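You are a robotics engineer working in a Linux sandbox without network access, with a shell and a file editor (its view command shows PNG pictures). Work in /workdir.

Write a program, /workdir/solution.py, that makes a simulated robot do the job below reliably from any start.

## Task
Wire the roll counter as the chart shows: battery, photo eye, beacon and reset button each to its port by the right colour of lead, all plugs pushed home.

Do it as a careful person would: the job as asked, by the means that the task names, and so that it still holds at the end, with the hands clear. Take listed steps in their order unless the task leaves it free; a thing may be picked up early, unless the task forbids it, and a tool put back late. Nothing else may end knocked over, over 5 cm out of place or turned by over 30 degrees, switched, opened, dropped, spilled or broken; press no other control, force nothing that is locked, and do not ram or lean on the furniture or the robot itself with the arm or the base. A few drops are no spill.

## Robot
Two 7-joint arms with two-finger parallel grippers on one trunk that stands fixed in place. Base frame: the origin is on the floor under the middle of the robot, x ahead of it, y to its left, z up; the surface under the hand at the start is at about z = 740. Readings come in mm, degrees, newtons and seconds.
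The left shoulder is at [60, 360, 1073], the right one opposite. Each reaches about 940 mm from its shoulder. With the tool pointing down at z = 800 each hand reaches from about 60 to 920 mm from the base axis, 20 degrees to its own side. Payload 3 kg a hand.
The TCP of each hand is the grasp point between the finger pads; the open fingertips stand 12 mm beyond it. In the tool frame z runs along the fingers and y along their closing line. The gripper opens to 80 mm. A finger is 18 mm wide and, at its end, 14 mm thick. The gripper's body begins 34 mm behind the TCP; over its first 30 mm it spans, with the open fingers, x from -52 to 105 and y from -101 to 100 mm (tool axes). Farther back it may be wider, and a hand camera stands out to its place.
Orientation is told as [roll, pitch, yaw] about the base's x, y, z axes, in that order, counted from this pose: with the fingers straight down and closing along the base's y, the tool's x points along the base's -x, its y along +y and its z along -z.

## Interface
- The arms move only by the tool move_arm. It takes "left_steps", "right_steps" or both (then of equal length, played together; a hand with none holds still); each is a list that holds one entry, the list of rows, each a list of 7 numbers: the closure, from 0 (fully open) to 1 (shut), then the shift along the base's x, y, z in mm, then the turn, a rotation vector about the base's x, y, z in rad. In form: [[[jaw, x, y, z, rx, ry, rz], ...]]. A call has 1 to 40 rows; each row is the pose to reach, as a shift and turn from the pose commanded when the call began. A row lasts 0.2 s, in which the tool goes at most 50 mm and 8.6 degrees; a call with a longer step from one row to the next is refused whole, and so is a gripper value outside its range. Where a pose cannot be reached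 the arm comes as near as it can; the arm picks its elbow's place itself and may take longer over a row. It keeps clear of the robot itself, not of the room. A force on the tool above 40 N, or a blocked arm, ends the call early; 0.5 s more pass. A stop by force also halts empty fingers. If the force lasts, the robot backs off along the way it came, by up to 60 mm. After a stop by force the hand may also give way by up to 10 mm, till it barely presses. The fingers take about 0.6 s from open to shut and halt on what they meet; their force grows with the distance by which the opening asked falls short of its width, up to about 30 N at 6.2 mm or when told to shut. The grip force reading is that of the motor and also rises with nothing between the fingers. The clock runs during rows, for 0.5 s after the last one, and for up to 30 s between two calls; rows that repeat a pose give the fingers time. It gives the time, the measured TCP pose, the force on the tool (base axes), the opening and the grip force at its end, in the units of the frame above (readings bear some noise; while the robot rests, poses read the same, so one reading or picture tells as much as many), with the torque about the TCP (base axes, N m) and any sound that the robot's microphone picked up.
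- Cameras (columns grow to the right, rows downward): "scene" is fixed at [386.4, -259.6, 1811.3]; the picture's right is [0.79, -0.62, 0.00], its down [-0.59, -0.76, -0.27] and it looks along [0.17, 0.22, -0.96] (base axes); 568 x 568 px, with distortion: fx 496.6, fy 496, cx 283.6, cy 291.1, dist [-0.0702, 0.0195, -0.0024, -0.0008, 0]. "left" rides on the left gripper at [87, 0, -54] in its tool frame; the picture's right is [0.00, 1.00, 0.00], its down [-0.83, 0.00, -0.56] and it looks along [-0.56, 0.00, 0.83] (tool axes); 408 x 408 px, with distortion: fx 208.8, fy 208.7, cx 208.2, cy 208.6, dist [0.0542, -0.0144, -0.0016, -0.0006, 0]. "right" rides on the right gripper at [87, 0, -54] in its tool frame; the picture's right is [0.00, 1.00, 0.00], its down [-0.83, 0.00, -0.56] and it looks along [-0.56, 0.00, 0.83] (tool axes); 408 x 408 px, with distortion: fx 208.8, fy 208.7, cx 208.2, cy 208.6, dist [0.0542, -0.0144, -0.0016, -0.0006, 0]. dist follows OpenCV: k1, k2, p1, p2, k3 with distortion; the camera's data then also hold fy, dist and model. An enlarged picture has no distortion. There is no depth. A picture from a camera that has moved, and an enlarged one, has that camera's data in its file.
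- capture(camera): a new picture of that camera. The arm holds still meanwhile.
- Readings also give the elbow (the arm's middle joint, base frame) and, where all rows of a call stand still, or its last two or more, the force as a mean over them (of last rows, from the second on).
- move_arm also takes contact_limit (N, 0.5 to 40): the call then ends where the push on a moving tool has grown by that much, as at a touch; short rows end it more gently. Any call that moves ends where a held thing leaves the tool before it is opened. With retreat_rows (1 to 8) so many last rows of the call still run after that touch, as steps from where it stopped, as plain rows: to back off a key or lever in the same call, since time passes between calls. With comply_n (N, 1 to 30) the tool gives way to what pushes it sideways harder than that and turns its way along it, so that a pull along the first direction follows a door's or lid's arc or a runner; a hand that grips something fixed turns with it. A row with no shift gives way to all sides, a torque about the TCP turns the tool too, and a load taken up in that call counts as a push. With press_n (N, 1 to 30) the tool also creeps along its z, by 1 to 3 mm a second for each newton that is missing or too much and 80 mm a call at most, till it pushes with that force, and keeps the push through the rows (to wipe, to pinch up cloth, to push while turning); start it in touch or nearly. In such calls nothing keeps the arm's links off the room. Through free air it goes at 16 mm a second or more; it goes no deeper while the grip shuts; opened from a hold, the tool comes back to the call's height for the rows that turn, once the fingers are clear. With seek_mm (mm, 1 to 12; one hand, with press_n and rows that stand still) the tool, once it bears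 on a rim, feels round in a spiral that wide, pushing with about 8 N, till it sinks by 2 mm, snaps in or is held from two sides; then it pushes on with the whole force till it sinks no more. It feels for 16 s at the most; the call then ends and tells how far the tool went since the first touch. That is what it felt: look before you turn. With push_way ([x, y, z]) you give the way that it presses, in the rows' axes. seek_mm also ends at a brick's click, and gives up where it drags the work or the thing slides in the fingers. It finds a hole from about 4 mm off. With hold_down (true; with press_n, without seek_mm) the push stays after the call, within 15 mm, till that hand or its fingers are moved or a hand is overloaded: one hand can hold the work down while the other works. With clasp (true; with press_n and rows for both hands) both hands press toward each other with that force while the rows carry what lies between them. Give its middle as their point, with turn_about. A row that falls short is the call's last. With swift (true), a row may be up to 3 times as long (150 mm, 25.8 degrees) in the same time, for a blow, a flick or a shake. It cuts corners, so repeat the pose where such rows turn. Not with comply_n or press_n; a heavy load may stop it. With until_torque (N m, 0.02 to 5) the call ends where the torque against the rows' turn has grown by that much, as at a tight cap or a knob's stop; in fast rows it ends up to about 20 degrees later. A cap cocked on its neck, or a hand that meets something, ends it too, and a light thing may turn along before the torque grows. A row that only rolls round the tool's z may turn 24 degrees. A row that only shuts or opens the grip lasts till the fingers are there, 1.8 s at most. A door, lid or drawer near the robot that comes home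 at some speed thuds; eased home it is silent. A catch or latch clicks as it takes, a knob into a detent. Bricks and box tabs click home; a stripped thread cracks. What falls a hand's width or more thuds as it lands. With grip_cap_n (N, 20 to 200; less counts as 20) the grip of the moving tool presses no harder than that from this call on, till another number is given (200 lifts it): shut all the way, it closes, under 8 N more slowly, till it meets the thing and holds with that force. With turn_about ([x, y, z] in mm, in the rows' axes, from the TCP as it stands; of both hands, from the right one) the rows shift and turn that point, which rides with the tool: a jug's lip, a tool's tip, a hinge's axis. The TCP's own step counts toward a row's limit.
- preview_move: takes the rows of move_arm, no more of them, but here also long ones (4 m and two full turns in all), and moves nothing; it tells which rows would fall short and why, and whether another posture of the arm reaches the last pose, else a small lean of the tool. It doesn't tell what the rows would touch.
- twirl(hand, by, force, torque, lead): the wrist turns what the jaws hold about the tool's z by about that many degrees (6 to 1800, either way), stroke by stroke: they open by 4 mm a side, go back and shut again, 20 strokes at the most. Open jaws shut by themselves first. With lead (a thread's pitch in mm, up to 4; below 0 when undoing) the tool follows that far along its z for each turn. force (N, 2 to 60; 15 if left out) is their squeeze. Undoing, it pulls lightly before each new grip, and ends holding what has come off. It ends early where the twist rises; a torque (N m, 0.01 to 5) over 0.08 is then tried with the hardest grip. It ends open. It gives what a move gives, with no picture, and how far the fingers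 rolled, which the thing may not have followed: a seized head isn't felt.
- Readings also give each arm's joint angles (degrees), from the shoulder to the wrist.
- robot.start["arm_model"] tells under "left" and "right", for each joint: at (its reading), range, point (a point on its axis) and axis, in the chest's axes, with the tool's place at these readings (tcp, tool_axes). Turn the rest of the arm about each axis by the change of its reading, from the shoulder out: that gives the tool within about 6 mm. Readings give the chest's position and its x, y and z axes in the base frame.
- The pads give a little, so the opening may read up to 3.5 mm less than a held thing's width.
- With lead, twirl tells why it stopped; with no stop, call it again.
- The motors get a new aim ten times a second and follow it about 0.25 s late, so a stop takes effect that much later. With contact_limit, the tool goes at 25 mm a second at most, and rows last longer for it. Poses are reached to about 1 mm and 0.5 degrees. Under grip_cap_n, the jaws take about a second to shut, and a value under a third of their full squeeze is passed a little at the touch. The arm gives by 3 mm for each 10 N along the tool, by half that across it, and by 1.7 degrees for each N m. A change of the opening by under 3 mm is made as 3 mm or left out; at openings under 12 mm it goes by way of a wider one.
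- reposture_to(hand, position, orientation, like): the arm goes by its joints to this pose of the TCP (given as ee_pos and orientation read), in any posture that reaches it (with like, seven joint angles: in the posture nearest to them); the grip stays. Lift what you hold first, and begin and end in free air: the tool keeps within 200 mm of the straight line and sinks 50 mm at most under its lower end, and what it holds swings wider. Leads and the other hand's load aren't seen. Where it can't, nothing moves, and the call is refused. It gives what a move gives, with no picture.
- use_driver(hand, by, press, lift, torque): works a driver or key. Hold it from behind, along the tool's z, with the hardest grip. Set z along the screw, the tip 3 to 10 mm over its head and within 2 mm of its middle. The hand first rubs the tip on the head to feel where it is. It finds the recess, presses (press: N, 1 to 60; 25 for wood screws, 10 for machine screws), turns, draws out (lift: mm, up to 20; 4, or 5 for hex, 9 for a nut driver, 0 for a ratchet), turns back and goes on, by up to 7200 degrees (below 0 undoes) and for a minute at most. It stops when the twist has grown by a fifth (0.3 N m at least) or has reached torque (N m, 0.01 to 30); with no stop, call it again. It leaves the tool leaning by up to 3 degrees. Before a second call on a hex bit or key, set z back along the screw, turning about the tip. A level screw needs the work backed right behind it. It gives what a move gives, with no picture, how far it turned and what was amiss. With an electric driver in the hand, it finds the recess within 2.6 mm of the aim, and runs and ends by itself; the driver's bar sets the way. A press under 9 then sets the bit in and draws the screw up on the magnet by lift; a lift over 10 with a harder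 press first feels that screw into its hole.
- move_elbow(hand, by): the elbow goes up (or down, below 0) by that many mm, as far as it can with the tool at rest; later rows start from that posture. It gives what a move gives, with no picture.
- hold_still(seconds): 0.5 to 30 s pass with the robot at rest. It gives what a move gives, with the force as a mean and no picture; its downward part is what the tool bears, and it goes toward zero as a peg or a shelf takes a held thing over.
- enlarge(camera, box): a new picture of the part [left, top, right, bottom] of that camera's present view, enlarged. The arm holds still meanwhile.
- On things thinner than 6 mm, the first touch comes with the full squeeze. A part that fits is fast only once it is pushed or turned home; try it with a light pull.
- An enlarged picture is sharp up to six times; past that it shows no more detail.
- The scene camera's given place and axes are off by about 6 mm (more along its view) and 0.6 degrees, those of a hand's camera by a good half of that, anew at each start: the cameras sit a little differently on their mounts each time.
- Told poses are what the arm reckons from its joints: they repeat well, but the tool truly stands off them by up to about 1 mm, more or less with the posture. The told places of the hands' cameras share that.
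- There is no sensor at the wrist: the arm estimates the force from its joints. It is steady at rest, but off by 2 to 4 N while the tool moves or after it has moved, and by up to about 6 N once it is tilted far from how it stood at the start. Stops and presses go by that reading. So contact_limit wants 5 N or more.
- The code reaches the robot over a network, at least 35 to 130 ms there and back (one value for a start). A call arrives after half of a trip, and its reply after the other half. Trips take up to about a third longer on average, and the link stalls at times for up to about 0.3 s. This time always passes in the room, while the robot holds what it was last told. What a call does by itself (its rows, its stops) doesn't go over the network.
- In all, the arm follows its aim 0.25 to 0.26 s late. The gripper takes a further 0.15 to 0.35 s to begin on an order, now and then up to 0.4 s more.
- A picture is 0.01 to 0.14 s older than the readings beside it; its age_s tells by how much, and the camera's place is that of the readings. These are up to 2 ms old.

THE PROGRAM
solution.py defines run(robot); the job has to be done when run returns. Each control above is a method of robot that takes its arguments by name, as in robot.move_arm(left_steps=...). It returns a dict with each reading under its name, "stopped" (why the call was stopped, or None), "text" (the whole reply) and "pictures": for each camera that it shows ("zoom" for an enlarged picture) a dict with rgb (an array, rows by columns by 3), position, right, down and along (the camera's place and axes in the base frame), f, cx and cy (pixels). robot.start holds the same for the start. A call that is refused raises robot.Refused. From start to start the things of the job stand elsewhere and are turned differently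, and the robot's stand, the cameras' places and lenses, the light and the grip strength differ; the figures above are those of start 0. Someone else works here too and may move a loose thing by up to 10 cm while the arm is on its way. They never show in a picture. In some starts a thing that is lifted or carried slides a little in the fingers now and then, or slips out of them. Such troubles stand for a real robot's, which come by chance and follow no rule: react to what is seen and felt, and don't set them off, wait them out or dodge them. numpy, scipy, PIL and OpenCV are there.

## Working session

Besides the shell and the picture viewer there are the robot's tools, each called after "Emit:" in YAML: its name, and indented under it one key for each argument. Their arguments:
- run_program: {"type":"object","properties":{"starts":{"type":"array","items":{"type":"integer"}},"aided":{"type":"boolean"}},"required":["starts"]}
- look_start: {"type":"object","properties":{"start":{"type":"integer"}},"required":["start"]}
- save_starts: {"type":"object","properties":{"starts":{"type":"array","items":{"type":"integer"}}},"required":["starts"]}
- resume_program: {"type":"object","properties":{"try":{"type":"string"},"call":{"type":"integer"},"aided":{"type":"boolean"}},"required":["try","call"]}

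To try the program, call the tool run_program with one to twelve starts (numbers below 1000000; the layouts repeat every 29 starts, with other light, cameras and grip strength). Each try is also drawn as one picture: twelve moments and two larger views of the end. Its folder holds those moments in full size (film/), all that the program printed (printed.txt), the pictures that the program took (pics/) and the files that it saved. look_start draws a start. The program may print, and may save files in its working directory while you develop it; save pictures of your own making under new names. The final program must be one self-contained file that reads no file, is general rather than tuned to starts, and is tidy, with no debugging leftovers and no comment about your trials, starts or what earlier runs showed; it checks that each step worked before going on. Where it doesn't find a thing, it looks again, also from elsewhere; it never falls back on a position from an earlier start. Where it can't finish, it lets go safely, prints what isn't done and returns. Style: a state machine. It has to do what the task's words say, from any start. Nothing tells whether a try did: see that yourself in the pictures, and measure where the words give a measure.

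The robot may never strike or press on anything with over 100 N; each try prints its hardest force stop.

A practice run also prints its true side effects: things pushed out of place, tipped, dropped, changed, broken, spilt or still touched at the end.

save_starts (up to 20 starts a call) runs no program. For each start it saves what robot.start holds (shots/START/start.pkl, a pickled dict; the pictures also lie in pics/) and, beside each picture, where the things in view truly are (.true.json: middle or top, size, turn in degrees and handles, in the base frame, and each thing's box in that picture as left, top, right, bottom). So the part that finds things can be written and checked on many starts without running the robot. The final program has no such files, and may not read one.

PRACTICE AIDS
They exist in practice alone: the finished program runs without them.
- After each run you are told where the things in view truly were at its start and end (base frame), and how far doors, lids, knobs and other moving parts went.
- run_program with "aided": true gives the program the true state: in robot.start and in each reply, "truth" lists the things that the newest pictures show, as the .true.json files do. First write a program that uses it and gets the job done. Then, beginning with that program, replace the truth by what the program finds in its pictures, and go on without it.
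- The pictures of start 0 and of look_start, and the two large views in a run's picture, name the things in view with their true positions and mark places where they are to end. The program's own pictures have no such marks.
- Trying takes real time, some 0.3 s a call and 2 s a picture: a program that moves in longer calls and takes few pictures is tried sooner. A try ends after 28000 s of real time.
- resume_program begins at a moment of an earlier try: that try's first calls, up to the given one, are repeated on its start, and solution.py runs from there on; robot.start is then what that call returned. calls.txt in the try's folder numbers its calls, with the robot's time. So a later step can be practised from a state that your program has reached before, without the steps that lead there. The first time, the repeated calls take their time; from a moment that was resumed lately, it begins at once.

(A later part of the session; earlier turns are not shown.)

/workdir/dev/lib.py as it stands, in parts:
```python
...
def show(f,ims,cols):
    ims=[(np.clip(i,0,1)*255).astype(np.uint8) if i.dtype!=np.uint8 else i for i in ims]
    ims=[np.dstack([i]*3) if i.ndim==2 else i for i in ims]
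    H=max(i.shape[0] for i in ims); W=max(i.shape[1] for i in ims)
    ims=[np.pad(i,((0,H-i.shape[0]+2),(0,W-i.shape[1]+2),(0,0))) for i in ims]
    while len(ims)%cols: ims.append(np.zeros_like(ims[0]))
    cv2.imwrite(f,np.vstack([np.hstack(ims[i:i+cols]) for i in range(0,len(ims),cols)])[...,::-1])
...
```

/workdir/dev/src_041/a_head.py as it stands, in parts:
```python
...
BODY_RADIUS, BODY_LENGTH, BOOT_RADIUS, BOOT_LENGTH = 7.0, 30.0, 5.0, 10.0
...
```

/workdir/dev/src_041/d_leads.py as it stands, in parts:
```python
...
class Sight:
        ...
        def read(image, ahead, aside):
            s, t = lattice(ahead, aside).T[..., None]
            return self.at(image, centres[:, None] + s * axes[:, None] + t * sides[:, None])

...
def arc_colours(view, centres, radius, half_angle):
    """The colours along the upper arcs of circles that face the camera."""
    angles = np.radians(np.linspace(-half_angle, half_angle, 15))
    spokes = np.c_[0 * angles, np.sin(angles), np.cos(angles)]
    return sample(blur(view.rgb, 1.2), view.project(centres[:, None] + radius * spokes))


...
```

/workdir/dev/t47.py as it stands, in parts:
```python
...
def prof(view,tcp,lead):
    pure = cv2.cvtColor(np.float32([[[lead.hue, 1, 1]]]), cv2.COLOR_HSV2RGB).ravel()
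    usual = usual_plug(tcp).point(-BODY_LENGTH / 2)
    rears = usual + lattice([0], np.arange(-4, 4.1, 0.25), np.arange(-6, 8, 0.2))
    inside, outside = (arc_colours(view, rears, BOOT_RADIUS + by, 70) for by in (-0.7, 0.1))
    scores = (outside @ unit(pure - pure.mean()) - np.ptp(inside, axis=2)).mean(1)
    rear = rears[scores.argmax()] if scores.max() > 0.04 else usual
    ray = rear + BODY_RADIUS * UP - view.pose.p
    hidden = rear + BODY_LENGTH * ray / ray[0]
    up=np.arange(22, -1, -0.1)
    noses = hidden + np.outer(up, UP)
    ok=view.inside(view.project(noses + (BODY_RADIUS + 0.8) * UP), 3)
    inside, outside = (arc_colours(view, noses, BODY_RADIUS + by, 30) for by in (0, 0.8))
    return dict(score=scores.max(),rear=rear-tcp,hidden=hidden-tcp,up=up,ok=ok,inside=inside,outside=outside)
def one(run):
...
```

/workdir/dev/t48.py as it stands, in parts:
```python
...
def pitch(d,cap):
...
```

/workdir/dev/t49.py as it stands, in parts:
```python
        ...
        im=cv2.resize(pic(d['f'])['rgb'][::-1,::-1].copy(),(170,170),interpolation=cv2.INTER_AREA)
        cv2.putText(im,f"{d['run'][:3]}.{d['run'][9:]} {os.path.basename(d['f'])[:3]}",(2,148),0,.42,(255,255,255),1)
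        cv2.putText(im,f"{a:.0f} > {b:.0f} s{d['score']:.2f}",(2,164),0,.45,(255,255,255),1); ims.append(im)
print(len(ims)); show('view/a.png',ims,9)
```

View /workdir/view/a.png

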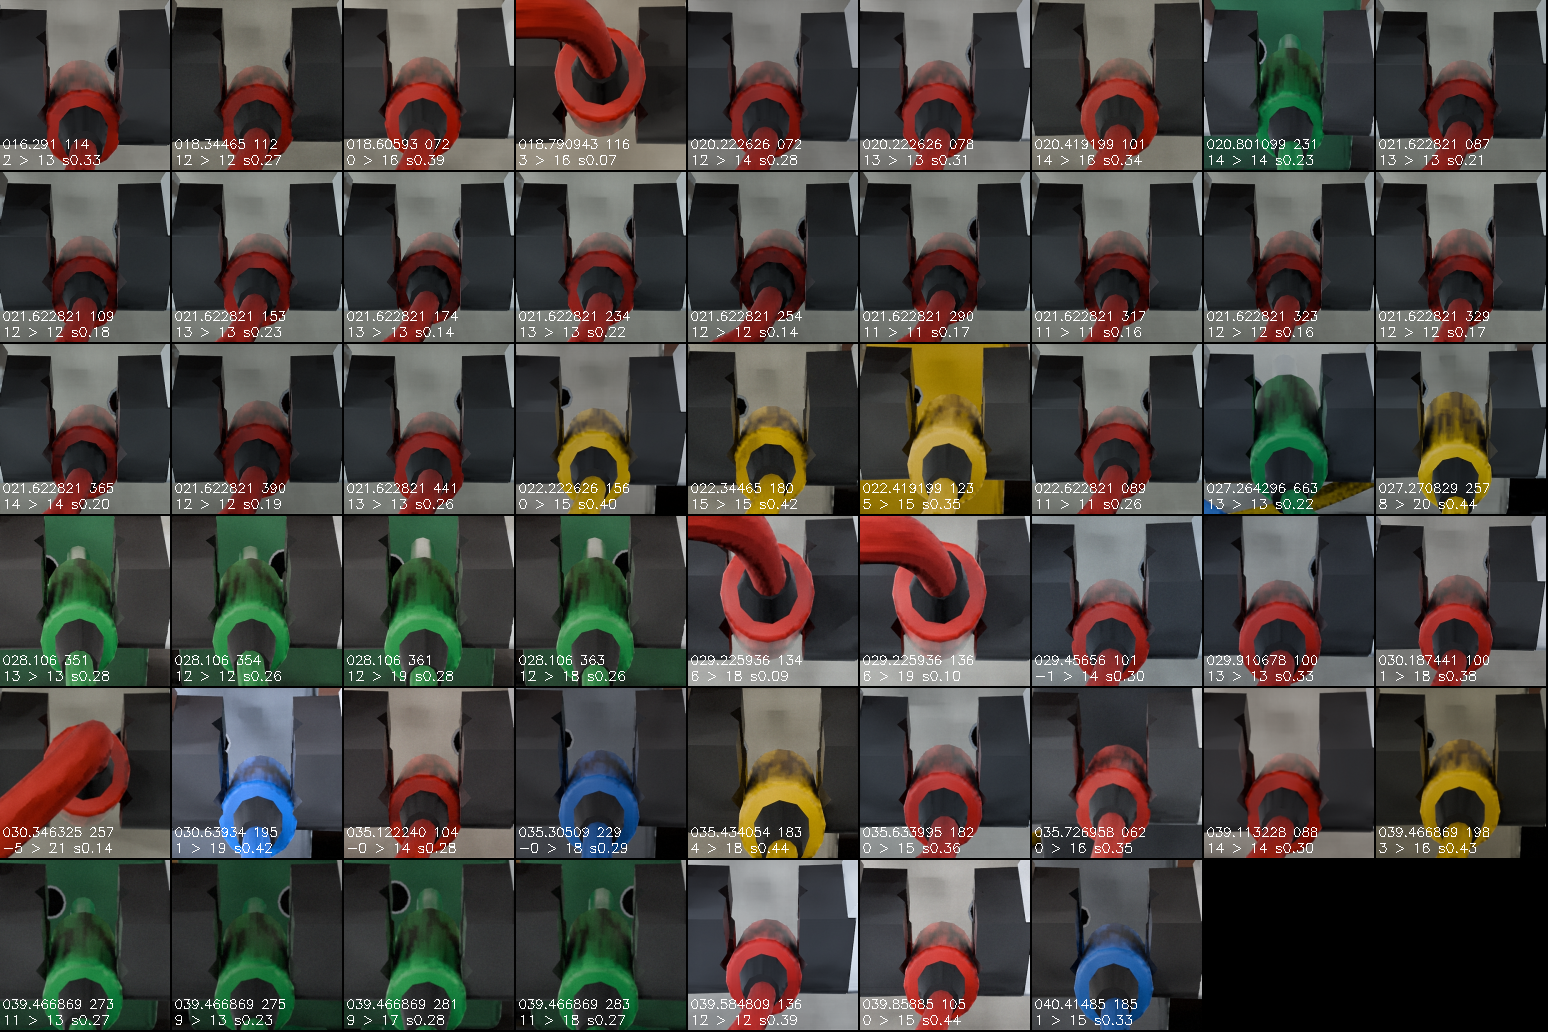

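```bash
cd /workdir; cat > dev/t50.py <<'E'
exec(open('dev/t48.py').read().split("if __name__")[0])
def curves(d):
    m=d['ok']
    i,o=d['inside'][m].astype(np.float32),d['outside'][m].astype(np.float32)
    steps=np.median((o-i)/((o+i).max(2,keepdims=True)+.1),1)
    e=steps[10:]-steps[:-10]
    return d['up'][m][10:],np.linalg.norm(e,axis=1),np.linalg.norm(e-e.mean(1,keepdims=True),axis=1)
def pitch2(d,H,k,skip=0):
    up,full,chroma=(a[skip:] for a in curves(d))
    c=np.where(up>H,k*chroma,full)
    top=np.argmax(np.r_[c[:-1]>.035,True]); n=up[top+c[top:top+8].argmax()]
    if n<.3: n=-1.3
    return np.degrees(np.arctan((n+d['hidden'][2]-d['rear'][2])/30))
if __name__=='__main__':
    N=[d for d in R if d['run'][:3] not in('043','044') and not d['scr']]
    S=[d for d in R if d['run'][:3] in('043','044') and d['score']>.04]
    base=np.array([pitch(d,13) for d in N])
    for H in (7,8,9,10):
        for k in (1,1.5,2):
          for skip in (0,5):
            P=np.array([pitch2(d,H,k,skip) for d in N])
            print(H,k,skip,'up',(P>base+1.5).sum(),'down',(P<base-1.5).sum(),'>9:',(P>9).sum(),[int(round(pitch2(d,H,k,skip))) for d in S])
E
python3 dev/t50.py
```

```text
7 1 0 up 8 down 39 >9: 16 [17, 17, 22, 23, 0, 1, 1, 1, 20, 0, 16, 22, 0, 0, 16, 16, 16, 16, 19, 17, 17, 21, 21, -1, 0, 0, 16, 20, 24, 22, 19, 0, -1, 1]
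7 1 5 up 8 down 39 >9: 16 [17, 17, 21, 21, 0, 1, 1, 1, 20, 0, 16, 22, 0, 0, 16, 16, 16, 16, 19, 17, 17, 21, 21, -1, 0, 0, 16, 20, 24, 22, 19, 0, -1, 1]
7 1.5 0 up 10 down 34 >9: 16 [17, 17, 22, 23, 0, 1, 1, 1, 20, 0, 16, 22, 0, 0, 16, 16, 16, 16, 19, 17, 17, 21, 21, -1, 0, 0, 16, 20, 24, 22, 19, 0, -1, 1]
7 1.5 5 up 10 down 34 >9: 16 [17, 17, 21, 21, 0, 1, 1, 1, 20, 0, 16, 22, 0, 0, 16, 16, 16, 16, 19, 17, 17, 21, 21, -1, 0, 0, 16, 20, 24, 22, 19, 0, -1, 1]
7 2 0 up 12 down 32 >9: 18 [17, 17, 22, 23, 0, 1, 1, 1, 20, 0, 16, 22, 0, 0, 16, 16, 16, 16, 19, 17, 17, 21, 21, -1, 0, 0, 16, 20, 24, 22, 19, 0, -1, 1]
7 2 5 up 12 down 32 >9: 18 [17, 17, 21, 21, 0, 1, 1, 1, 20, 0, 16, 22, 0, 0, 16, 16, 16, 16, 19, 17, 17, 21, 21, -1, 0, 0, 16, 20, 24, 22, 19, 0, -1, 1]
8 1 0 up 8 down 37 >9: 16 [17, 17, 22, 23, 0, 1, 1, 1, 20, 0, 16, 22, 0, 0, 16, 16, 16, 16, 19, 17, 17, 21, 21, -1, 0, 0, 16, 20, 24, 22, 19, 0, -1, 1]
8 1 5 up 8 down 37 >9: 16 [17, 17, 21, 21, 0, 1, 1, 1, 20, 0, 16, 22, 0, 0, 16, 16, 16, 16, 19, 17, 17, 21, 21, -1, 0, 0, 16, 20, 24, 22, 19, 0, -1, 1]
8 1.5 0 up 10 down 33 >9: 16 [17, 17, 22, 23, 0, 1, 1, 1, 20, 0, 16, 22, 0, 0, 16, 16, 16, 16, 19, 17, 17, 21, 21, -1, 0, 0, 16, 20, 24, 22, 19, 0, -1, 1]
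8 1.5 5 up 10 down 33 >9: 16 [17, 17, 21, 21, 0, 1, 1, 1, 20, 0, 16, 22, 0, 0, 16, 16, 16, 16, 19, 17, 17, 21, 21, -1, 0, 0, 16, 20, 24, 22, 19, 0, -1, 1]
8 2 0 up 12 down 31 >9: 18 [17, 17, 22, 23, 0, 1, 1, 1, 20, 0, 16, 22, 0, 0, 16, 16, 16, 16, 19, 17, 17, 21, 21, -1, 0, 0, 16, 20, 24, 22, 19, 0, -1, 1]
8 2 5 up 12 down 31 >9: 18 [17, 17, 21, 21, 0, 1, 1, 1, 20, 0, 16, 22, 0, 0, 16, 16, 16, 16, 19, 17, 17, 21, 21, -1, 0, 0, 16, 20, 24, 22, 19, 0, -1, 1]
9 1 0 up 8 down 29 >9: 16 [17, 17, 22, 23, 0, 1, 1, 1, 20, 0, 16, 22, 0, 0, 16, 16, 16, 16, 19, 17, 17, 21, 21, -1, 0, 0, 16, 20, 24, 22, 19, 0, -1, 1]
9 1 5 up 8 down 29 >9: 16 [17, 17, 21, 21, 0, 1, 1, 1, 20, 0, 16, 22, 0, 0, 16, 16, 16, 16, 19, 17, 17, 21, 21, -1, 0, 0, 16, 20, 24, 22, 19, 0, -1, 1]
9 1.5 0 up 10 down 27 >9: 18 [17, 17, 22, 23, 0, 1, 1, 1, 20, 0, 16, 22, 0, 0, 16, 16, 16, 16, 19, 17, 17, 21, 21, -1, 0, 0, 16, 20, 24, 22, 19, 0, -1, 1]
9 1.5 5 up 10 down 27 >9: 18 [17, 17, 21, 21, 0, 1, 1, 1, 20, 0, 16, 22, 0, 0, 16, 16, 16, 16, 19, 17, 17, 21, 21, -1, 0, 0, 16, 20, 24, 22, 19, 0, -1, 1]
9 2 0 up 12 down 25 >9: 20 [17, 17, 22, 23, 0, 1, 1, 1, 20, 0, 16, 22, 0, 0, 16, 16, 16, 16, 19, 17, 17, 21, 21, -1, 0, 0, 16, 20, 24, 22, 19, 0, -1, 1]
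9 2 5 up 12 down 25 >9: 20 [17, 17, 21, 21, 0, 1, 1, 1, 20, 0, 16, 22, 0, 0, 16, 16, 16, 16, 19, 17, 17, 21, 21, -1, 0, 0, 16, 20, 24, 22, 19, 0, -1, 1]
10 1 0 up 8 down 25 >9: 25 [17, 17, 22, 23, 0, 1, 1, 1, 20, 0, 16, 22, 0, 0, 16, 16, 16, 16, 19, 17, 17, 21, 21, -1, 0, 0, 16, 20, 24, 22, 19, 0, -1, 1]
10 1 5 up 8 down 25 >9: 25 [17, 17, 21, 21, 0, 1, 1, 1, 20, 0, 16, 22, 0, 0, 16, 16, 16, 16, 19, 17, 17, 21, 21, -1, 0, 0, 16, 20, 24, 22, 19, 0, -1, 1]
10 1.5 0 up 9 down 24 >9: 25 [17, 17, 22, 23, 0, 1, 1, 1, 20, 0, 16, 22, 0, 0, 16, 16, 16, 16, 19, 17, 17, 21, 21, -1, 0, 0, 16, 20, 24, 22, 19, 0, -1, 1]
10 1.5 5 up 9 down 24 >9: 25 [17, 17, 21, 21, 0, 1, 1, 1, 20, 0, 16, 22, 0, 0, 16, 16, 16, 16, 19, 17, 17, 21, 21, -1, 0, 0, 16, 20, 24, 22, 19, 0, -1, 1]
10 2 0 up 11 down 22 >9: 27 [17, 17, 22, 23, 0, 1, 1, 1, 20, 0, 16, 22, 0, 0, 16, 16, 16, 16, 19, 17, 17, 21, 21, -1, 0, 0, 16, 20, 24, 22, 19, 0, -1, 1]
10 2 5 up 11 down 22 >9: 27 [17, 17, 21, 21, 0, 1, 1, 1, 20, 0, 16, 22, 0, 0, 16, 16, 16, 16, 19, 17, 17, 21, 21, -1, 0, 0, 16, 20, 24, 22, 19, 0, -1, 1]
```

```bash
cd /workdir; cat > dev/t51.py <<'E'
exec(open('dev/t50.py').read().split("if __name__=='__main__':\n    N=")[0])
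N=[d for d in R if d['run'][:3] not in('043','044') and not d['scr']]
ims=[]
for d in N:
    a,b=pitch(d,13),pitch2(d,7,1.5)
    if abs(a-b)>1.2 or b>6:
        im=cv2.resize(pic(d['f'])['rgb'][::-1,::-1].copy(),(140,140),interpolation=cv2.INTER_AREA)
        cv2.putText(im,f"{d['run'][:3]}.{d['run'][9:]} {os.path.basename(d['f'])[:3]}",(2,120),0,.38,(255,255,255),1)
        cv2.putText(im,f"{a:.0f} > {b:.0f}",(2,136),0,.5,(255,255,255),1); ims.append((b,im))
print(len(ims)); show('view/a.png',[i for _,i in sorted(ims,key=lambda x:x[0])],11)
E
python3 dev/t51.py
```

```text
86
```

View /workdir/view/a.png

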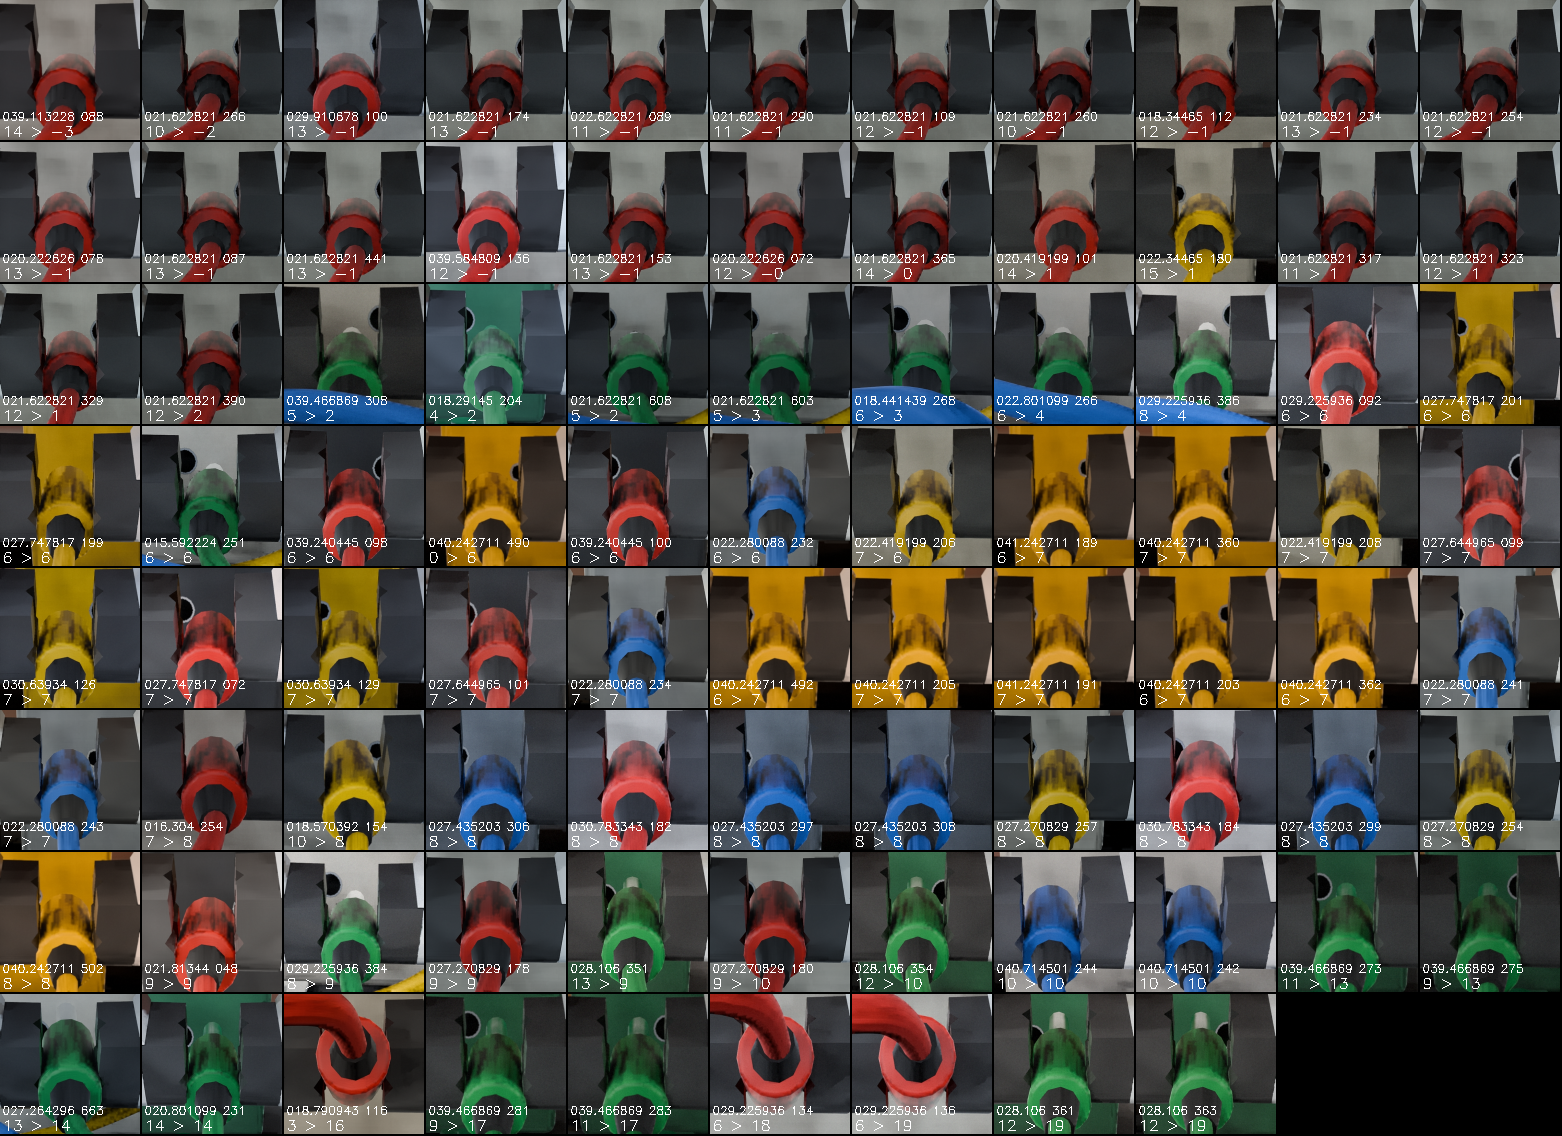

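```bash
cd /workdir; python3 - <<'E'
s=open('dev/t47.py').read()
s=s.replace("    inside, outside = (arc_colours(view, noses, BODY_RADIUS + by, 30) for by in (0, 0.8))\n    return dict(",
"""    arcs={}
    for h in (30,36,42,48):
        i,o=(arc_colours(view, noses, BODY_RADIUS + by, h) for by in (0, 0.8))
        arcs[h]=np.median((o-i)/((o+i).max(2,keepdims=True)+.1),1)
    inside, outside = (arc_colours(view, noses, BODY_RADIUS + by, 30) for by in (0, 0.8))
    return dict(arcs=arcs,""")
open('dev/t47.py','w').write(s)
E
python3 dev/t47.py; cat > dev/t52.py <<'E'
exec(open('dev/t48.py').read().split("if __name__")[0])
def pitch3(d,h,H=7,k=1.5):
    m=d['ok']; steps=d['arcs'][h][m]; e=steps[10:]-steps[:-10]; up=d['up'][m][10:]
    c=np.where(up>H,k*np.linalg.norm(e-e.mean(1,keepdims=True),axis=1),np.linalg.norm(e,axis=1))
    top=np.argmax(np.r_[c[:-1]>.035,True]); n=up[top+c[top:top+8].argmax()]
    if n<.3: n=-1.3
    return np.degrees(np.arctan((n+d['hidden'][2]-d['rear'][2])/30))
N=[d for d in R if d['run'][:3] not in('043','044') and not d['scr']]
S=[d for d in R if d['run'][:3] in('043','044') and d['score']>.04]
if __name__=='__main__':
    base=np.array([pitch3(d,30) for d in N])
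    for h in (30,36,42,48):
        P=np.array([pitch3(d,h) for d in N])
        print(h,'median diff %.2f sd %.2f'%(np.median(P-base),np.std(np.clip(P-base,-1.5,1.5))),[int(round(pitch3(d,h))) for d in S])
        print('    ',[(d['run'][9:],os.path.basename(d['f'])[:3],d['colour'][0],int(round(a)),int(round(b))) for d,a,b in zip(N,base,P) if abs(a-b)>1.5])
E
python3 dev/t52.py
```

```text
1527 150
30 median diff 0.00 sd 0.00 [17, 17, 22, 23, 0, 1, 1, 1, 20, 0, 16, 22, 0, 0, 16, 16, 16, 17, 19, 17, 17, 21, 21, -1, 0, 0, 16, 20, 24, 22, 19, 0, -1, 1]
     []
36 median diff 0.00 sd 0.34 [17, 17, 22, 23, 0, 1, 1, 1, 20, 0, 16, 22, 0, 0, 16, 17, 16, 16, 18, 16, 17, 21, 21, -1, 0, 0, 16, 20, 24, 22, 19, 0, -1, 0]
     [('106', '111', 'y', 0, -1), ('592224', '180', 'b', 0, -2), ('592224', '251', 'g', 6, 3), ('799943', '154', 'r', -7, -4), ('291', '264', 'y', 0, -1), ('292', '162', 'r', -9, -6), ('570392', '154', 'y', 8, 10), ('801099', '231', 'g', 14, 8), ('264913', '123', 'y', -2, 1), ('81344', '110', 'y', 0, -2), ('622821', '118', 'y', 0, -1), ('164286', '353', 'b', -3, 0), ('164286', '421', 'g', -1, -6), ('747817', '193', 'y', 0, -4), ('106', '361', 'g', 19, 13), ('106', '363', 'g', 19, 13), ('506651', '265', 'y', -1, 1), ('876335', '388', 'b', -3, -10), ('112185', '105', 'r', 1, 6), ('225936', '384', 'g', 9, 4), ('346325', '257', 'r', -5, 16), ('363312', '156', 'y', 0, -2), ('783343', '343', 'g', 0, -3), ('30509', '161', 'y', 0, 1), ('726958', '270', 'g', 5, 4), ('433935', '169', 'b', 4, 7), ('466869', '275', 'g', 13, 8), ('584809', '178', 'y', 0, -3), ('242711', '203', 'y', 7, 1), ('242711', '360', 'y', 7, 2), ('242711', '500', 'y', -4, 0), ('318220', '131', 'y', -2, 0), ('714501', '325', 'b', -2, -3)]
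42 median diff 0.00 sd 0.42 [17, 17, 22, 22, 0, 1, 1, 1, 20, 0, 16, 22, 0, -1, 16, 16, 16, 16, 18, 17, 17, 21, 21, -1, 0, 0, 16, 20, 25, 22, 19, 0, -1, 1]
     [('106', '111', 'y', 0, -2), ('78', '110', 'y', -1, -2), ('592224', '180', 'b', 0, -2), ('592224', '251', 'g', 6, 3), ('656389', '113', 'y', 4, 1), ('656389', '240', 'b', 0, -6), ('799943', '154', 'r', -7, -4), ('292', '162', 'r', -9, -6), ('294', '112', 'y', 2, -1), ('296', '294', 'g', 0, -3), ('34465', '156', 'y', 0, -3), ('570392', '088', 'r', -4, -8), ('60593', '097', 'y', -3, -2), ('801099', '231', 'g', 14, 9), ('475502', '185', 'y', 1, -1), ('81344', '110', 'y', 0, -2), ('81344', '222', 'g', 2, -1), ('34465', '154', 'y', -3, -2), ('622821', '118', 'y', 0, -2), ('164286', '421', 'g', -1, -6), ('644965', '166', 'y', 1, -1), ('747817', '193', 'y', 0, -4), ('106', '180', 'y', 1, -1), ('106', '315', 'b', 0, -2), ('106', '361', 'g', 19, 12), ('106', '363', 'g', 19, 13), ('190546', '124', 'r', 6, 0), ('190546', '126', 'r', 6, 0), ('331510', '185', 'y', -1, -4), ('506651', '265', 'y', -1, 1), ('876335', '388', 'b', -3, -10), ('225936', '363', 'g', 0, -1), ('232729', '126', 'y', 4, -1), ('363312', '156', 'y', 0, -3), ('783343', '343', 'g', 0, -3), ('9510', '254', 'g', 1, -4), ('30509', '185', 'y', 0, 2), ('434054', '080', 'r', 1, 5), ('633995', '350', 'g', 1, -2), ('726958', '270', 'g', 5, 4), ('732130', '238', 'b', 0, -4), ('113228', '062', 'r', 0, -4), ('466869', '275', 'g', 13, 9), ('466869', '283', 'g', 17, 11), ('584809', '112', 'r', 0, -3), ('584809', '178', 'y', 0, -4), ('607106', '132', 'y', 0, -3), ('894934', '130', 'y', -1, -3), ('167923', '228', 'y', 0, -2), ('199549', '283', 'b', 0, -3), ('242711', '203', 'y', 7, 1), ('242711', '360', 'y', 7, 2), ('242711', '500', 'y', -4, 2), ('714501', '333', 'b', 1, -1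)]
48 median diff 0.00 sd 0.50 [17, 17, 22, 22, 1, 1, 1, 1, 19, 0, 16, 22, 0, -1, 16, 16, 15, 16, 18, 16, 17, 21, 21, -1, -1, 0, 16, 20, 25, 22, 19, 0, 0, 1]
     [('106', '111', 'y', 0, -2), ('78', '110', 'y', -1, -3), ('79', '215', 'b', 1, -1), ('592224', '180', 'b', 0, -2), ('592224', '251', 'g', 6, 1), ('619887', '182', 'b', 1, -3), ('703374', '181', 'b', 0, -2), ('799943', '154', 'r', -7, -4), ('291', '264', 'y', 0, -3), ('292', '162', 'r', -9, -6), ('294', '112', 'y', 2, -1), ('296', '294', 'g', 0, -3), ('300', '217', 'y', 0, -2), ('307', '279', 'g', 1, -1), ('34465', '156', 'y', 0, -3), ('441439', '268', 'b', 3, 6), ('570392', '088', 'r', -4, 0), ('570392', '154', 'y', 8, 10), ('419199', '200', 'b', 0, -2), ('801099', '231', 'g', 14, 9), ('264913', '123', 'y', -2, 1), ('387135', '162', 'y', 0, 3), ('475502', '111', 'y', 0, -4), ('475502', '185', 'y', 1, -1), ('622821', '608', 'g', 2, 0), ('81344', '110', 'y', 0, -2), ('81344', '222', 'g', 2, -1), ('222626', '255', 'g', 0, -4), ('622821', '118', 'y', 0, -1), ('622821', '242', 'g', 0, -2), ('622821', '244', 'g', 0, -2), ('164286', '323', 'b', -4, -5), ('164286', '353', 'b', -3, 1), ('164286', '361', 'b', 2, -1), ('164286', '421', 'g', -1, -6), ('190546', '255', 'y', 0, -3), ('326344', '270', 'y', 2, -1), ('483608', '204', 'y', 0, 3), ('644965', '166', 'y', 1, -2), ('74322', '248', 'y', -1, 1), ('747817', '193', 'y', 0, -4), ('912325', '142', 'y', 0, -3), ('106', '180', 'y', 1, 0), ('106', '315', 'b', 0, -2), ('106', '361', 'g', 19, 12), ('106', '363', 'g', 19, 13), ('190546', '124', 'r', 6, 1), ('190546', '126', 'r', 6, 1), ('506651', '063', 'r', 0, -3), ('506651', '265', 'y', -1, 2), ('876335', '388', 'b', -3, -10), ('112185', '107', 'r', 1, 6), ('225936', '363', 'g', 0, -1), ('225936', '384', 'g', 9, 6), ('363312',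 '156', 'y', 0, -4), ('565773', '110', 'y', -1, -3), ('565773', '133', 'y', -3, 0), ('783343', '306', 'b', 4, -3), ('783343', '343', 'g', 0, -3), ('9510', '231', 'b', 0, -3), ('9510', '254', 'g', 1, -3), ('30509', '085', 'r', 0, -2), ('30509', '161', 'y', 0, 1), ('30509', '185', 'y', 0, 2), ('434054', '080', 'r', 1, 4), ('434054', '134', 'y', 3, 1), ('633995', '206', 'y', 1, -2), ('633995', '350', 'g', 1, -2), ('732130', '215', 'b', -1, -3), ('732130', '238', 'b', 0, -4), ('113228', '062', 'r', 0, -4), ('240445', '197', 'y', 0, -2), ('433935', '169', 'b', 4, 7), ('466869', '275', 'g', 13, 8), ('466869', '281', 'g', 17, 11), ('466869', '283', 'g', 17, 11), ('584809', '112', 'r', 0, -3), ('584809', '178', 'y', 0, -3), ('607106', '132', 'y', 0, -3), ('894934', '238', 'b', -3, -7), ('167923', '189', 'y', 0, -2), ('167923', '228', 'y', 0, -2), ('242711', '203', 'y', 7, 1), ('242711', '360', 'y', 7, 2), ('242711', '424', 'y', -2, -3), ('242711', '500', 'y', -4, 2), ('359068', '132', 'y', 0, -1), ('714501', '325', 'b', -2, 0)]
```

```bash
cd /workdir; cat > dev/t53.py <<'E'
exec(open('dev/t52.py').read().split("if __name__=='__main__':\n    base")[0])
def pitch4(d,h,H=7):
    m=d['ok']; lo,hi=(s[10:]-s[:-10] for s in (d['arcs'][30][m],d['arcs'][h][m])); up=d['up'][m][10:]
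    c=np.where(up>H,np.ptp(hi,axis=1),np.linalg.norm(lo,axis=1))
    top=np.argmax(np.r_[c[:-1]>.035,True]); n=up[top+c[top:top+8].argmax()]
    if n<.3: n=-1.3
    return np.degrees(np.arctan((n+d['hidden'][2]-d['rear'][2])/30))
base=np.array([pitch3(d,30) for d in N])
for h in (42,48):
  for H in (6,7,8):
    P=np.array([pitch4(d,h,H) for d in N])
    print(h,H,[int(round(pitch4(d,h,H))) for d in S])
    print('    ',[(d['run'][9:],os.path.basename(d['f'])[:3],d['colour'][0],int(round(a)),int(round(b))) for d,a,b in zip(N,base,P) if abs(a-b)>1.2])
E
python3 dev/t53.py
```

```text
42 6 [17, 17, 22, 22, 0, 1, 1, 1, 20, 0, 16, 22, 0, 0, 16, 16, 16, 16, 18, 16, 17, 21, 21, -1, 0, 0, 16, 20, 25, 22, 19, 0, -1, 1]
     [('592224', '251', 'g', 6, 3), ('656389', '113', 'y', 4, -1), ('570392', '154', 'y', 8, 9), ('801099', '231', 'g', 14, 9), ('622821', '603', 'g', 3, 0), ('622821', '608', 'g', 2, 0), ('81344', '157', 'b', 5, 6), ('106', '361', 'g', 19, 12), ('106', '363', 'g', 19, 13), ('190546', '124', 'r', 6, 0), ('190546', '126', 'r', 6, 0), ('190546', '173', 'y', 3, 2), ('232729', '126', 'y', 4, -2), ('783343', '343', 'g', 0, -1), ('726958', '270', 'g', 5, 4), ('433935', '169', 'b', 4, 7), ('466869', '275', 'g', 13, 9), ('466869', '283', 'g', 17, 11), ('242711', '203', 'y', 7, 0), ('242711', '360', 'y', 7, 2), ('242711', '500', 'y', -4, 2), ('242711', '189', 'y', 7, 3)]
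42 7 [17, 17, 22, 22, 0, 1, 1, 1, 20, 0, 16, 22, 0, 0, 16, 16, 16, 16, 18, 16, 17, 21, 21, -1, 0, 0, 16, 20, 25, 22, 19, 0, -1, 1]
     [('592224', '251', 'g', 6, 2), ('656389', '113', 'y', 4, 2), ('570392', '154', 'y', 8, 9), ('801099', '231', 'g', 14, 9), ('106', '361', 'g', 19, 12), ('106', '363', 'g', 19, 13), ('190546', '124', 'r', 6, 1), ('190546', '126', 'r', 6, 1), ('726958', '270', 'g', 5, 4), ('466869', '275', 'g', 13, 9), ('466869', '283', 'g', 17, 11), ('242711', '203', 'y', 7, 1), ('242711', '360', 'y', 7, 1), ('242711', '189', 'y', 7, 3)]
42 8 [17, 17, 22, 22, 0, 1, 1, 1, 20, 0, 16, 22, 0, 0, 16, 16, 16, 16, 18, 16, 17, 21, 21, -1, 0, 0, 16, 20, 25, 22, 19, 0, -1, 1]
     [('592224', '251', 'g', 6, 3), ('29145', '204', 'g', 2, 4), ('570392', '154', 'y', 8, 9), ('801099', '231', 'g', 14, 9), ('106', '361', 'g', 19, 12), ('106', '363', 'g', 19, 13), ('190546', '124', 'r', 6, 4), ('190546', '126', 'r', 6, 4), ('726958', '270', 'g', 5, 4), ('466869', '275', 'g', 13, 9), ('466869', '283', 'g', 17, 11), ('242711', '203', 'y', 7, 1), ('242711', '360', 'y', 7, 5), ('242711', '189', 'y', 7, 3)]
48 6 [17, 17, 22, 22, 0, 1, 1, 1, 19, 0, 16, 22, 0, 0, 16, 16, 15, 16, 18, 16, 17, 21, 21, -1, 0, 0, 16, 20, 25, 22, 19, 0, -1, 1]
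     [('592224', '251', 'g', 6, 0), ('441439', '268', 'b', 3, 6), ('570392', '050', 'r', 1, 2), ('570392', '154', 'y', 8, 10), ('801099', '231', 'g', 14, 9), ('387135', '162', 'y', 0, 3), ('622821', '603', 'g', 3, 0), ('622821', '608', 'g', 2, 0), ('81344', '157', 'b', 5, 3), ('164286', '353', 'b', -3, 2), ('106', '180', 'y', 1, -1), ('106', '361', 'g', 19, 12), ('106', '363', 'g', 19, 13), ('106', '371', 'g', 4, 2), ('190546', '124', 'r', 6, 0), ('190546', '126', 'r', 6, 1), ('225936', '384', 'g', 9, 6), ('783343', '306', 'b', 4, -3), ('783343', '343', 'g', 0, -1), ('726958', '270', 'g', 5, 4), ('433935', '169', 'b', 4, 7), ('466869', '275', 'g', 13, 8), ('466869', '281', 'g', 17, 11), ('466869', '283', 'g', 17, 11), ('242711', '203', 'y', 7, 1), ('242711', '360', 'y', 7, 2), ('242711', '490', 'y', 6, 0), ('242711', '500', 'y', -4, 2), ('242711', '189', 'y', 7, 2)]
48 7 [17, 17, 22, 22, 0, 1, 1, 1, 19, 0, 16, 22, 0, 0, 16, 16, 15, 16, 18, 16, 17, 21, 21, -1, 0, 0, 16, 20, 25, 22, 19, 0, -1, 1]
     [('592224', '251', 'g', 6, 1), ('656389', '113', 'y', 4, 2), ('441439', '268', 'b', 3, 6), ('570392', '050', 'r', 1, 3), ('570392', '154', 'y', 8, 10), ('801099', '231', 'g', 14, 9), ('106', '361', 'g', 19, 12), ('106', '363', 'g', 19, 13), ('190546', '124', 'r', 6, 1), ('190546', '126', 'r', 6, 1), ('225936', '384', 'g', 9, 6), ('783343', '306', 'b', 4, 1), ('726958', '270', 'g', 5, 4), ('466869', '275', 'g', 13, 8), ('466869', '281', 'g', 17, 11), ('466869', '283', 'g', 17, 11), ('242711', '203', 'y', 7, 1), ('242711', '360', 'y', 7, 1), ('242711', '490', 'y', 6, 0), ('242711', '189', 'y', 7, 3)]
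48 8 [17, 17, 22, 22, 0, 1, 1, 1, 19, 0, 16, 22, 0, 0, 16, 16, 15, 16, 18, 16, 17, 21, 21, -1, 0, 0, 16, 20, 25, 22, 19, 0, -1, 1]
     [('592224', '251', 'g', 6, 3), ('29145', '204', 'g', 2, 4), ('441439', '268', 'b', 3, 5), ('570392', '154', 'y', 8, 10), ('801099', '231', 'g', 14, 9), ('106', '361', 'g', 19, 12), ('106', '363', 'g', 19, 13), ('190546', '124', 'r', 6, 4), ('190546', '126', 'r', 6, 4), ('225936', '384', 'g', 9, 6), ('726958', '270', 'g', 5, 4), ('466869', '275', 'g', 13, 8), ('466869', '281', 'g', 17, 11), ('466869', '283', 'g', 17, 11), ('242711', '203', 'y', 7, 1), ('242711', '360', 'y', 7, 5), ('242711', '490', 'y', 6, 0), ('242711', '189', 'y', 7, 3)]
```

```bash
cd /workdir; cat > dev/t54.py <<'E'
exec(open('dev/t53.py').read().split("base=np.array")[0])
A=N+S
for d in A:
    p=pitch4(d,30)
    if p>10.5 or d['rear'][2]>-6.5 or p<-8: print(d['run'][:3],d['run'][9:],os.path.basename(d['f'])[:3],d['colour'][0],'p %.0f'%p,'rear',d['rear'][1:],'s %.2f'%d['score'],end=' | ')
z=np.array([d['rear'][2] for d in N if d['score']>.04]); print(np.percentile(z,[0,.5,2,50,98,99.5,100]))
print([(d['run'][9:],os.path.basename(d['f'])[:3],int(pitch4(d,30))) for d in N if d['score']<=.04])
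E
python3 dev/t54.py
```

```text
013 58 318 g p -9 rear [ 0.75 -6.2 ] s 0.17 | 013 64 102 r p -5 rear [ 1.  -3.8] s 0.45 | 016 292 162 r p -9 rear [-0.75 -5.2 ] s 0.34 | 016 292 343 b p -7 rear [ 1.75 -4.8 ] s 0.22 | 016 296 272 r p -10 rear [ 0.  -9.6] s -0.01 | 018 790943 116 r p 16 rear [ -1.25 -11.6 ] s 0.07 | 020 801099 231 g p 14 rear [  0.  -11.2] s 0.23 | 027 264296 512 b p -13 rear [ -1.75 -12.4 ] s 0.20 | 027 264296 663 g p 14 rear [ -0.25 -10.4 ] s 0.22 | 027 435203 455 g p -6 rear [ 0.75 -6.  ] s 0.12 | 027 435203 457 g p -6 rear [ 0.5 -6. ] s 0.13 | 028 106 361 g p 19 rear [  0.25 -12.2 ] s 0.28 | 028 106 363 g p 19 rear [  0.25 -12.2 ] s 0.26 | 029 225936 134 r p 18 rear [ -2.25 -12.6 ] s 0.09 | 029 225936 136 r p 19 rear [ -2.25 -12.6 ] s 0.10 | 029 544498 234 b p -5 rear [ 1.  -6.4] s 0.23 | 029 544498 236 b p -5 rear [ 1.  -6.4] s 0.27 | 030 346325 219 r p -9 rear [ 0.75 -5.4 ] s 0.31 | 030 346325 221 r p -8 rear [ 0.75 -5.4 ] s 0.35 | 035 633995 138 r p -9 rear [-0.5 -1.8] s 0.10 | 035 633995 141 r p -9 rear [-0.5 -1.8] s 0.11 | 039 153572 195 b p -6 rear [-1. -6.] s 0.29 | 039 153572 197 b p -6 rear [-1. -6.] s 0.29 | 039 466869 273 g p 13 rear [  0.25 -13.4 ] s 0.27 | 039 466869 275 g p 13 rear [  0.25 -13.4 ] s 0.23 | 039 466869 281 g p 17 rear [  0.5 -14. ] s 0.28 | 039 466869 283 g p 17 rear [  0.5 -14. ] s 0.27 | 040 714501 242 b p 11 rear [  3.  -11.6] s 0.32 | 043 714501 344 g p 17 rear [  2.75 -12.  ] s 0.21 | 043 714501 346 g p 17 rear [  2.75 -12.  ] s 0.22 | 043 714501 354 g p 22 rear [  2.75 -13.4 ] s 0.21 | 043 714501 356 g p 23 rear [  3.  -13.4] s 0.22 | 043 714501 629 b p 20 rear [  3.  -13.2] s 0.05 | 043 714501 744 g p 16 rear [  2.75 -12.2 ] s 0.20 | 043 714501 751 g p 22 rear [  2.75 -13.8 ] s 0.22 | 044 714501 326 g p 16 rear [  3.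  -11.8] s 0.23 | 044 714501 328 g p 16 rear [  2.75 -11.8 ] s 0.21 | 044 714501 351 g p 16 rear [  2.75 -11.2 ] s 0.22 | 044 714501 353 g p 16 rear [  2.75 -11.2 ] s 0.22 | 044 714501 377 g p 19 rear [  2.75 -11.6 ] s 0.23 | 044 714501 406 g p 17 rear [  2.75 -11.6 ] s 0.20 | 044 714501 408 g p 17 rear [  2.75 -11.8 ] s 0.21 | 044 714501 414 g p 21 rear [  3. -13.] s 0.21 | 044 714501 416 g p 21 rear [  2.75 -13.  ] s 0.21 | 044 714501 563 b p 16 rear [  2.75 -12.2 ] s 0.04 | 044 714501 572 g p 20 rear [  2.75 -13.6 ] s 0.22 | 044 714501 620 g p 24 rear [  2.75 -14.8 ] s 0.05 | 044 714501 657 g p 22 rear [  3. -14.] s 0.22 | 044 714501 726 g p 19 rear [  2.75 -13.2 ] s 0.23 | [-14.  -12.6 -11.6  -9.4  -7.2  -6.   -1.8]
[('106', '264', 0), ('106', '271', 0), ('106', '309', 4), ('243039', '264', 2), ('656389', '240', 0), ('292', '422', -1), ('296', '272', -10), ('296', '317', 0), ('502666', '240', -1), ('790943', '306', 0), ('280088', '265', -3), ('801099', '269', 3), ('106', '516', -2), ('106', '518', -1), ('106', '524', 0), ('106', '526', 0), ('67', '412', 0), ('67', '414', 0), ('876335', '379', -1), ('876335', '385', -1), ('876335', '388', -2), ('112185', '317', 1), ('414574', '324', 0), ('434054', '327', -3), ('433935', '273', 0), ('433935', '275', 0), ('714501', '325', -1), ('714501', '333', 0)]
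```

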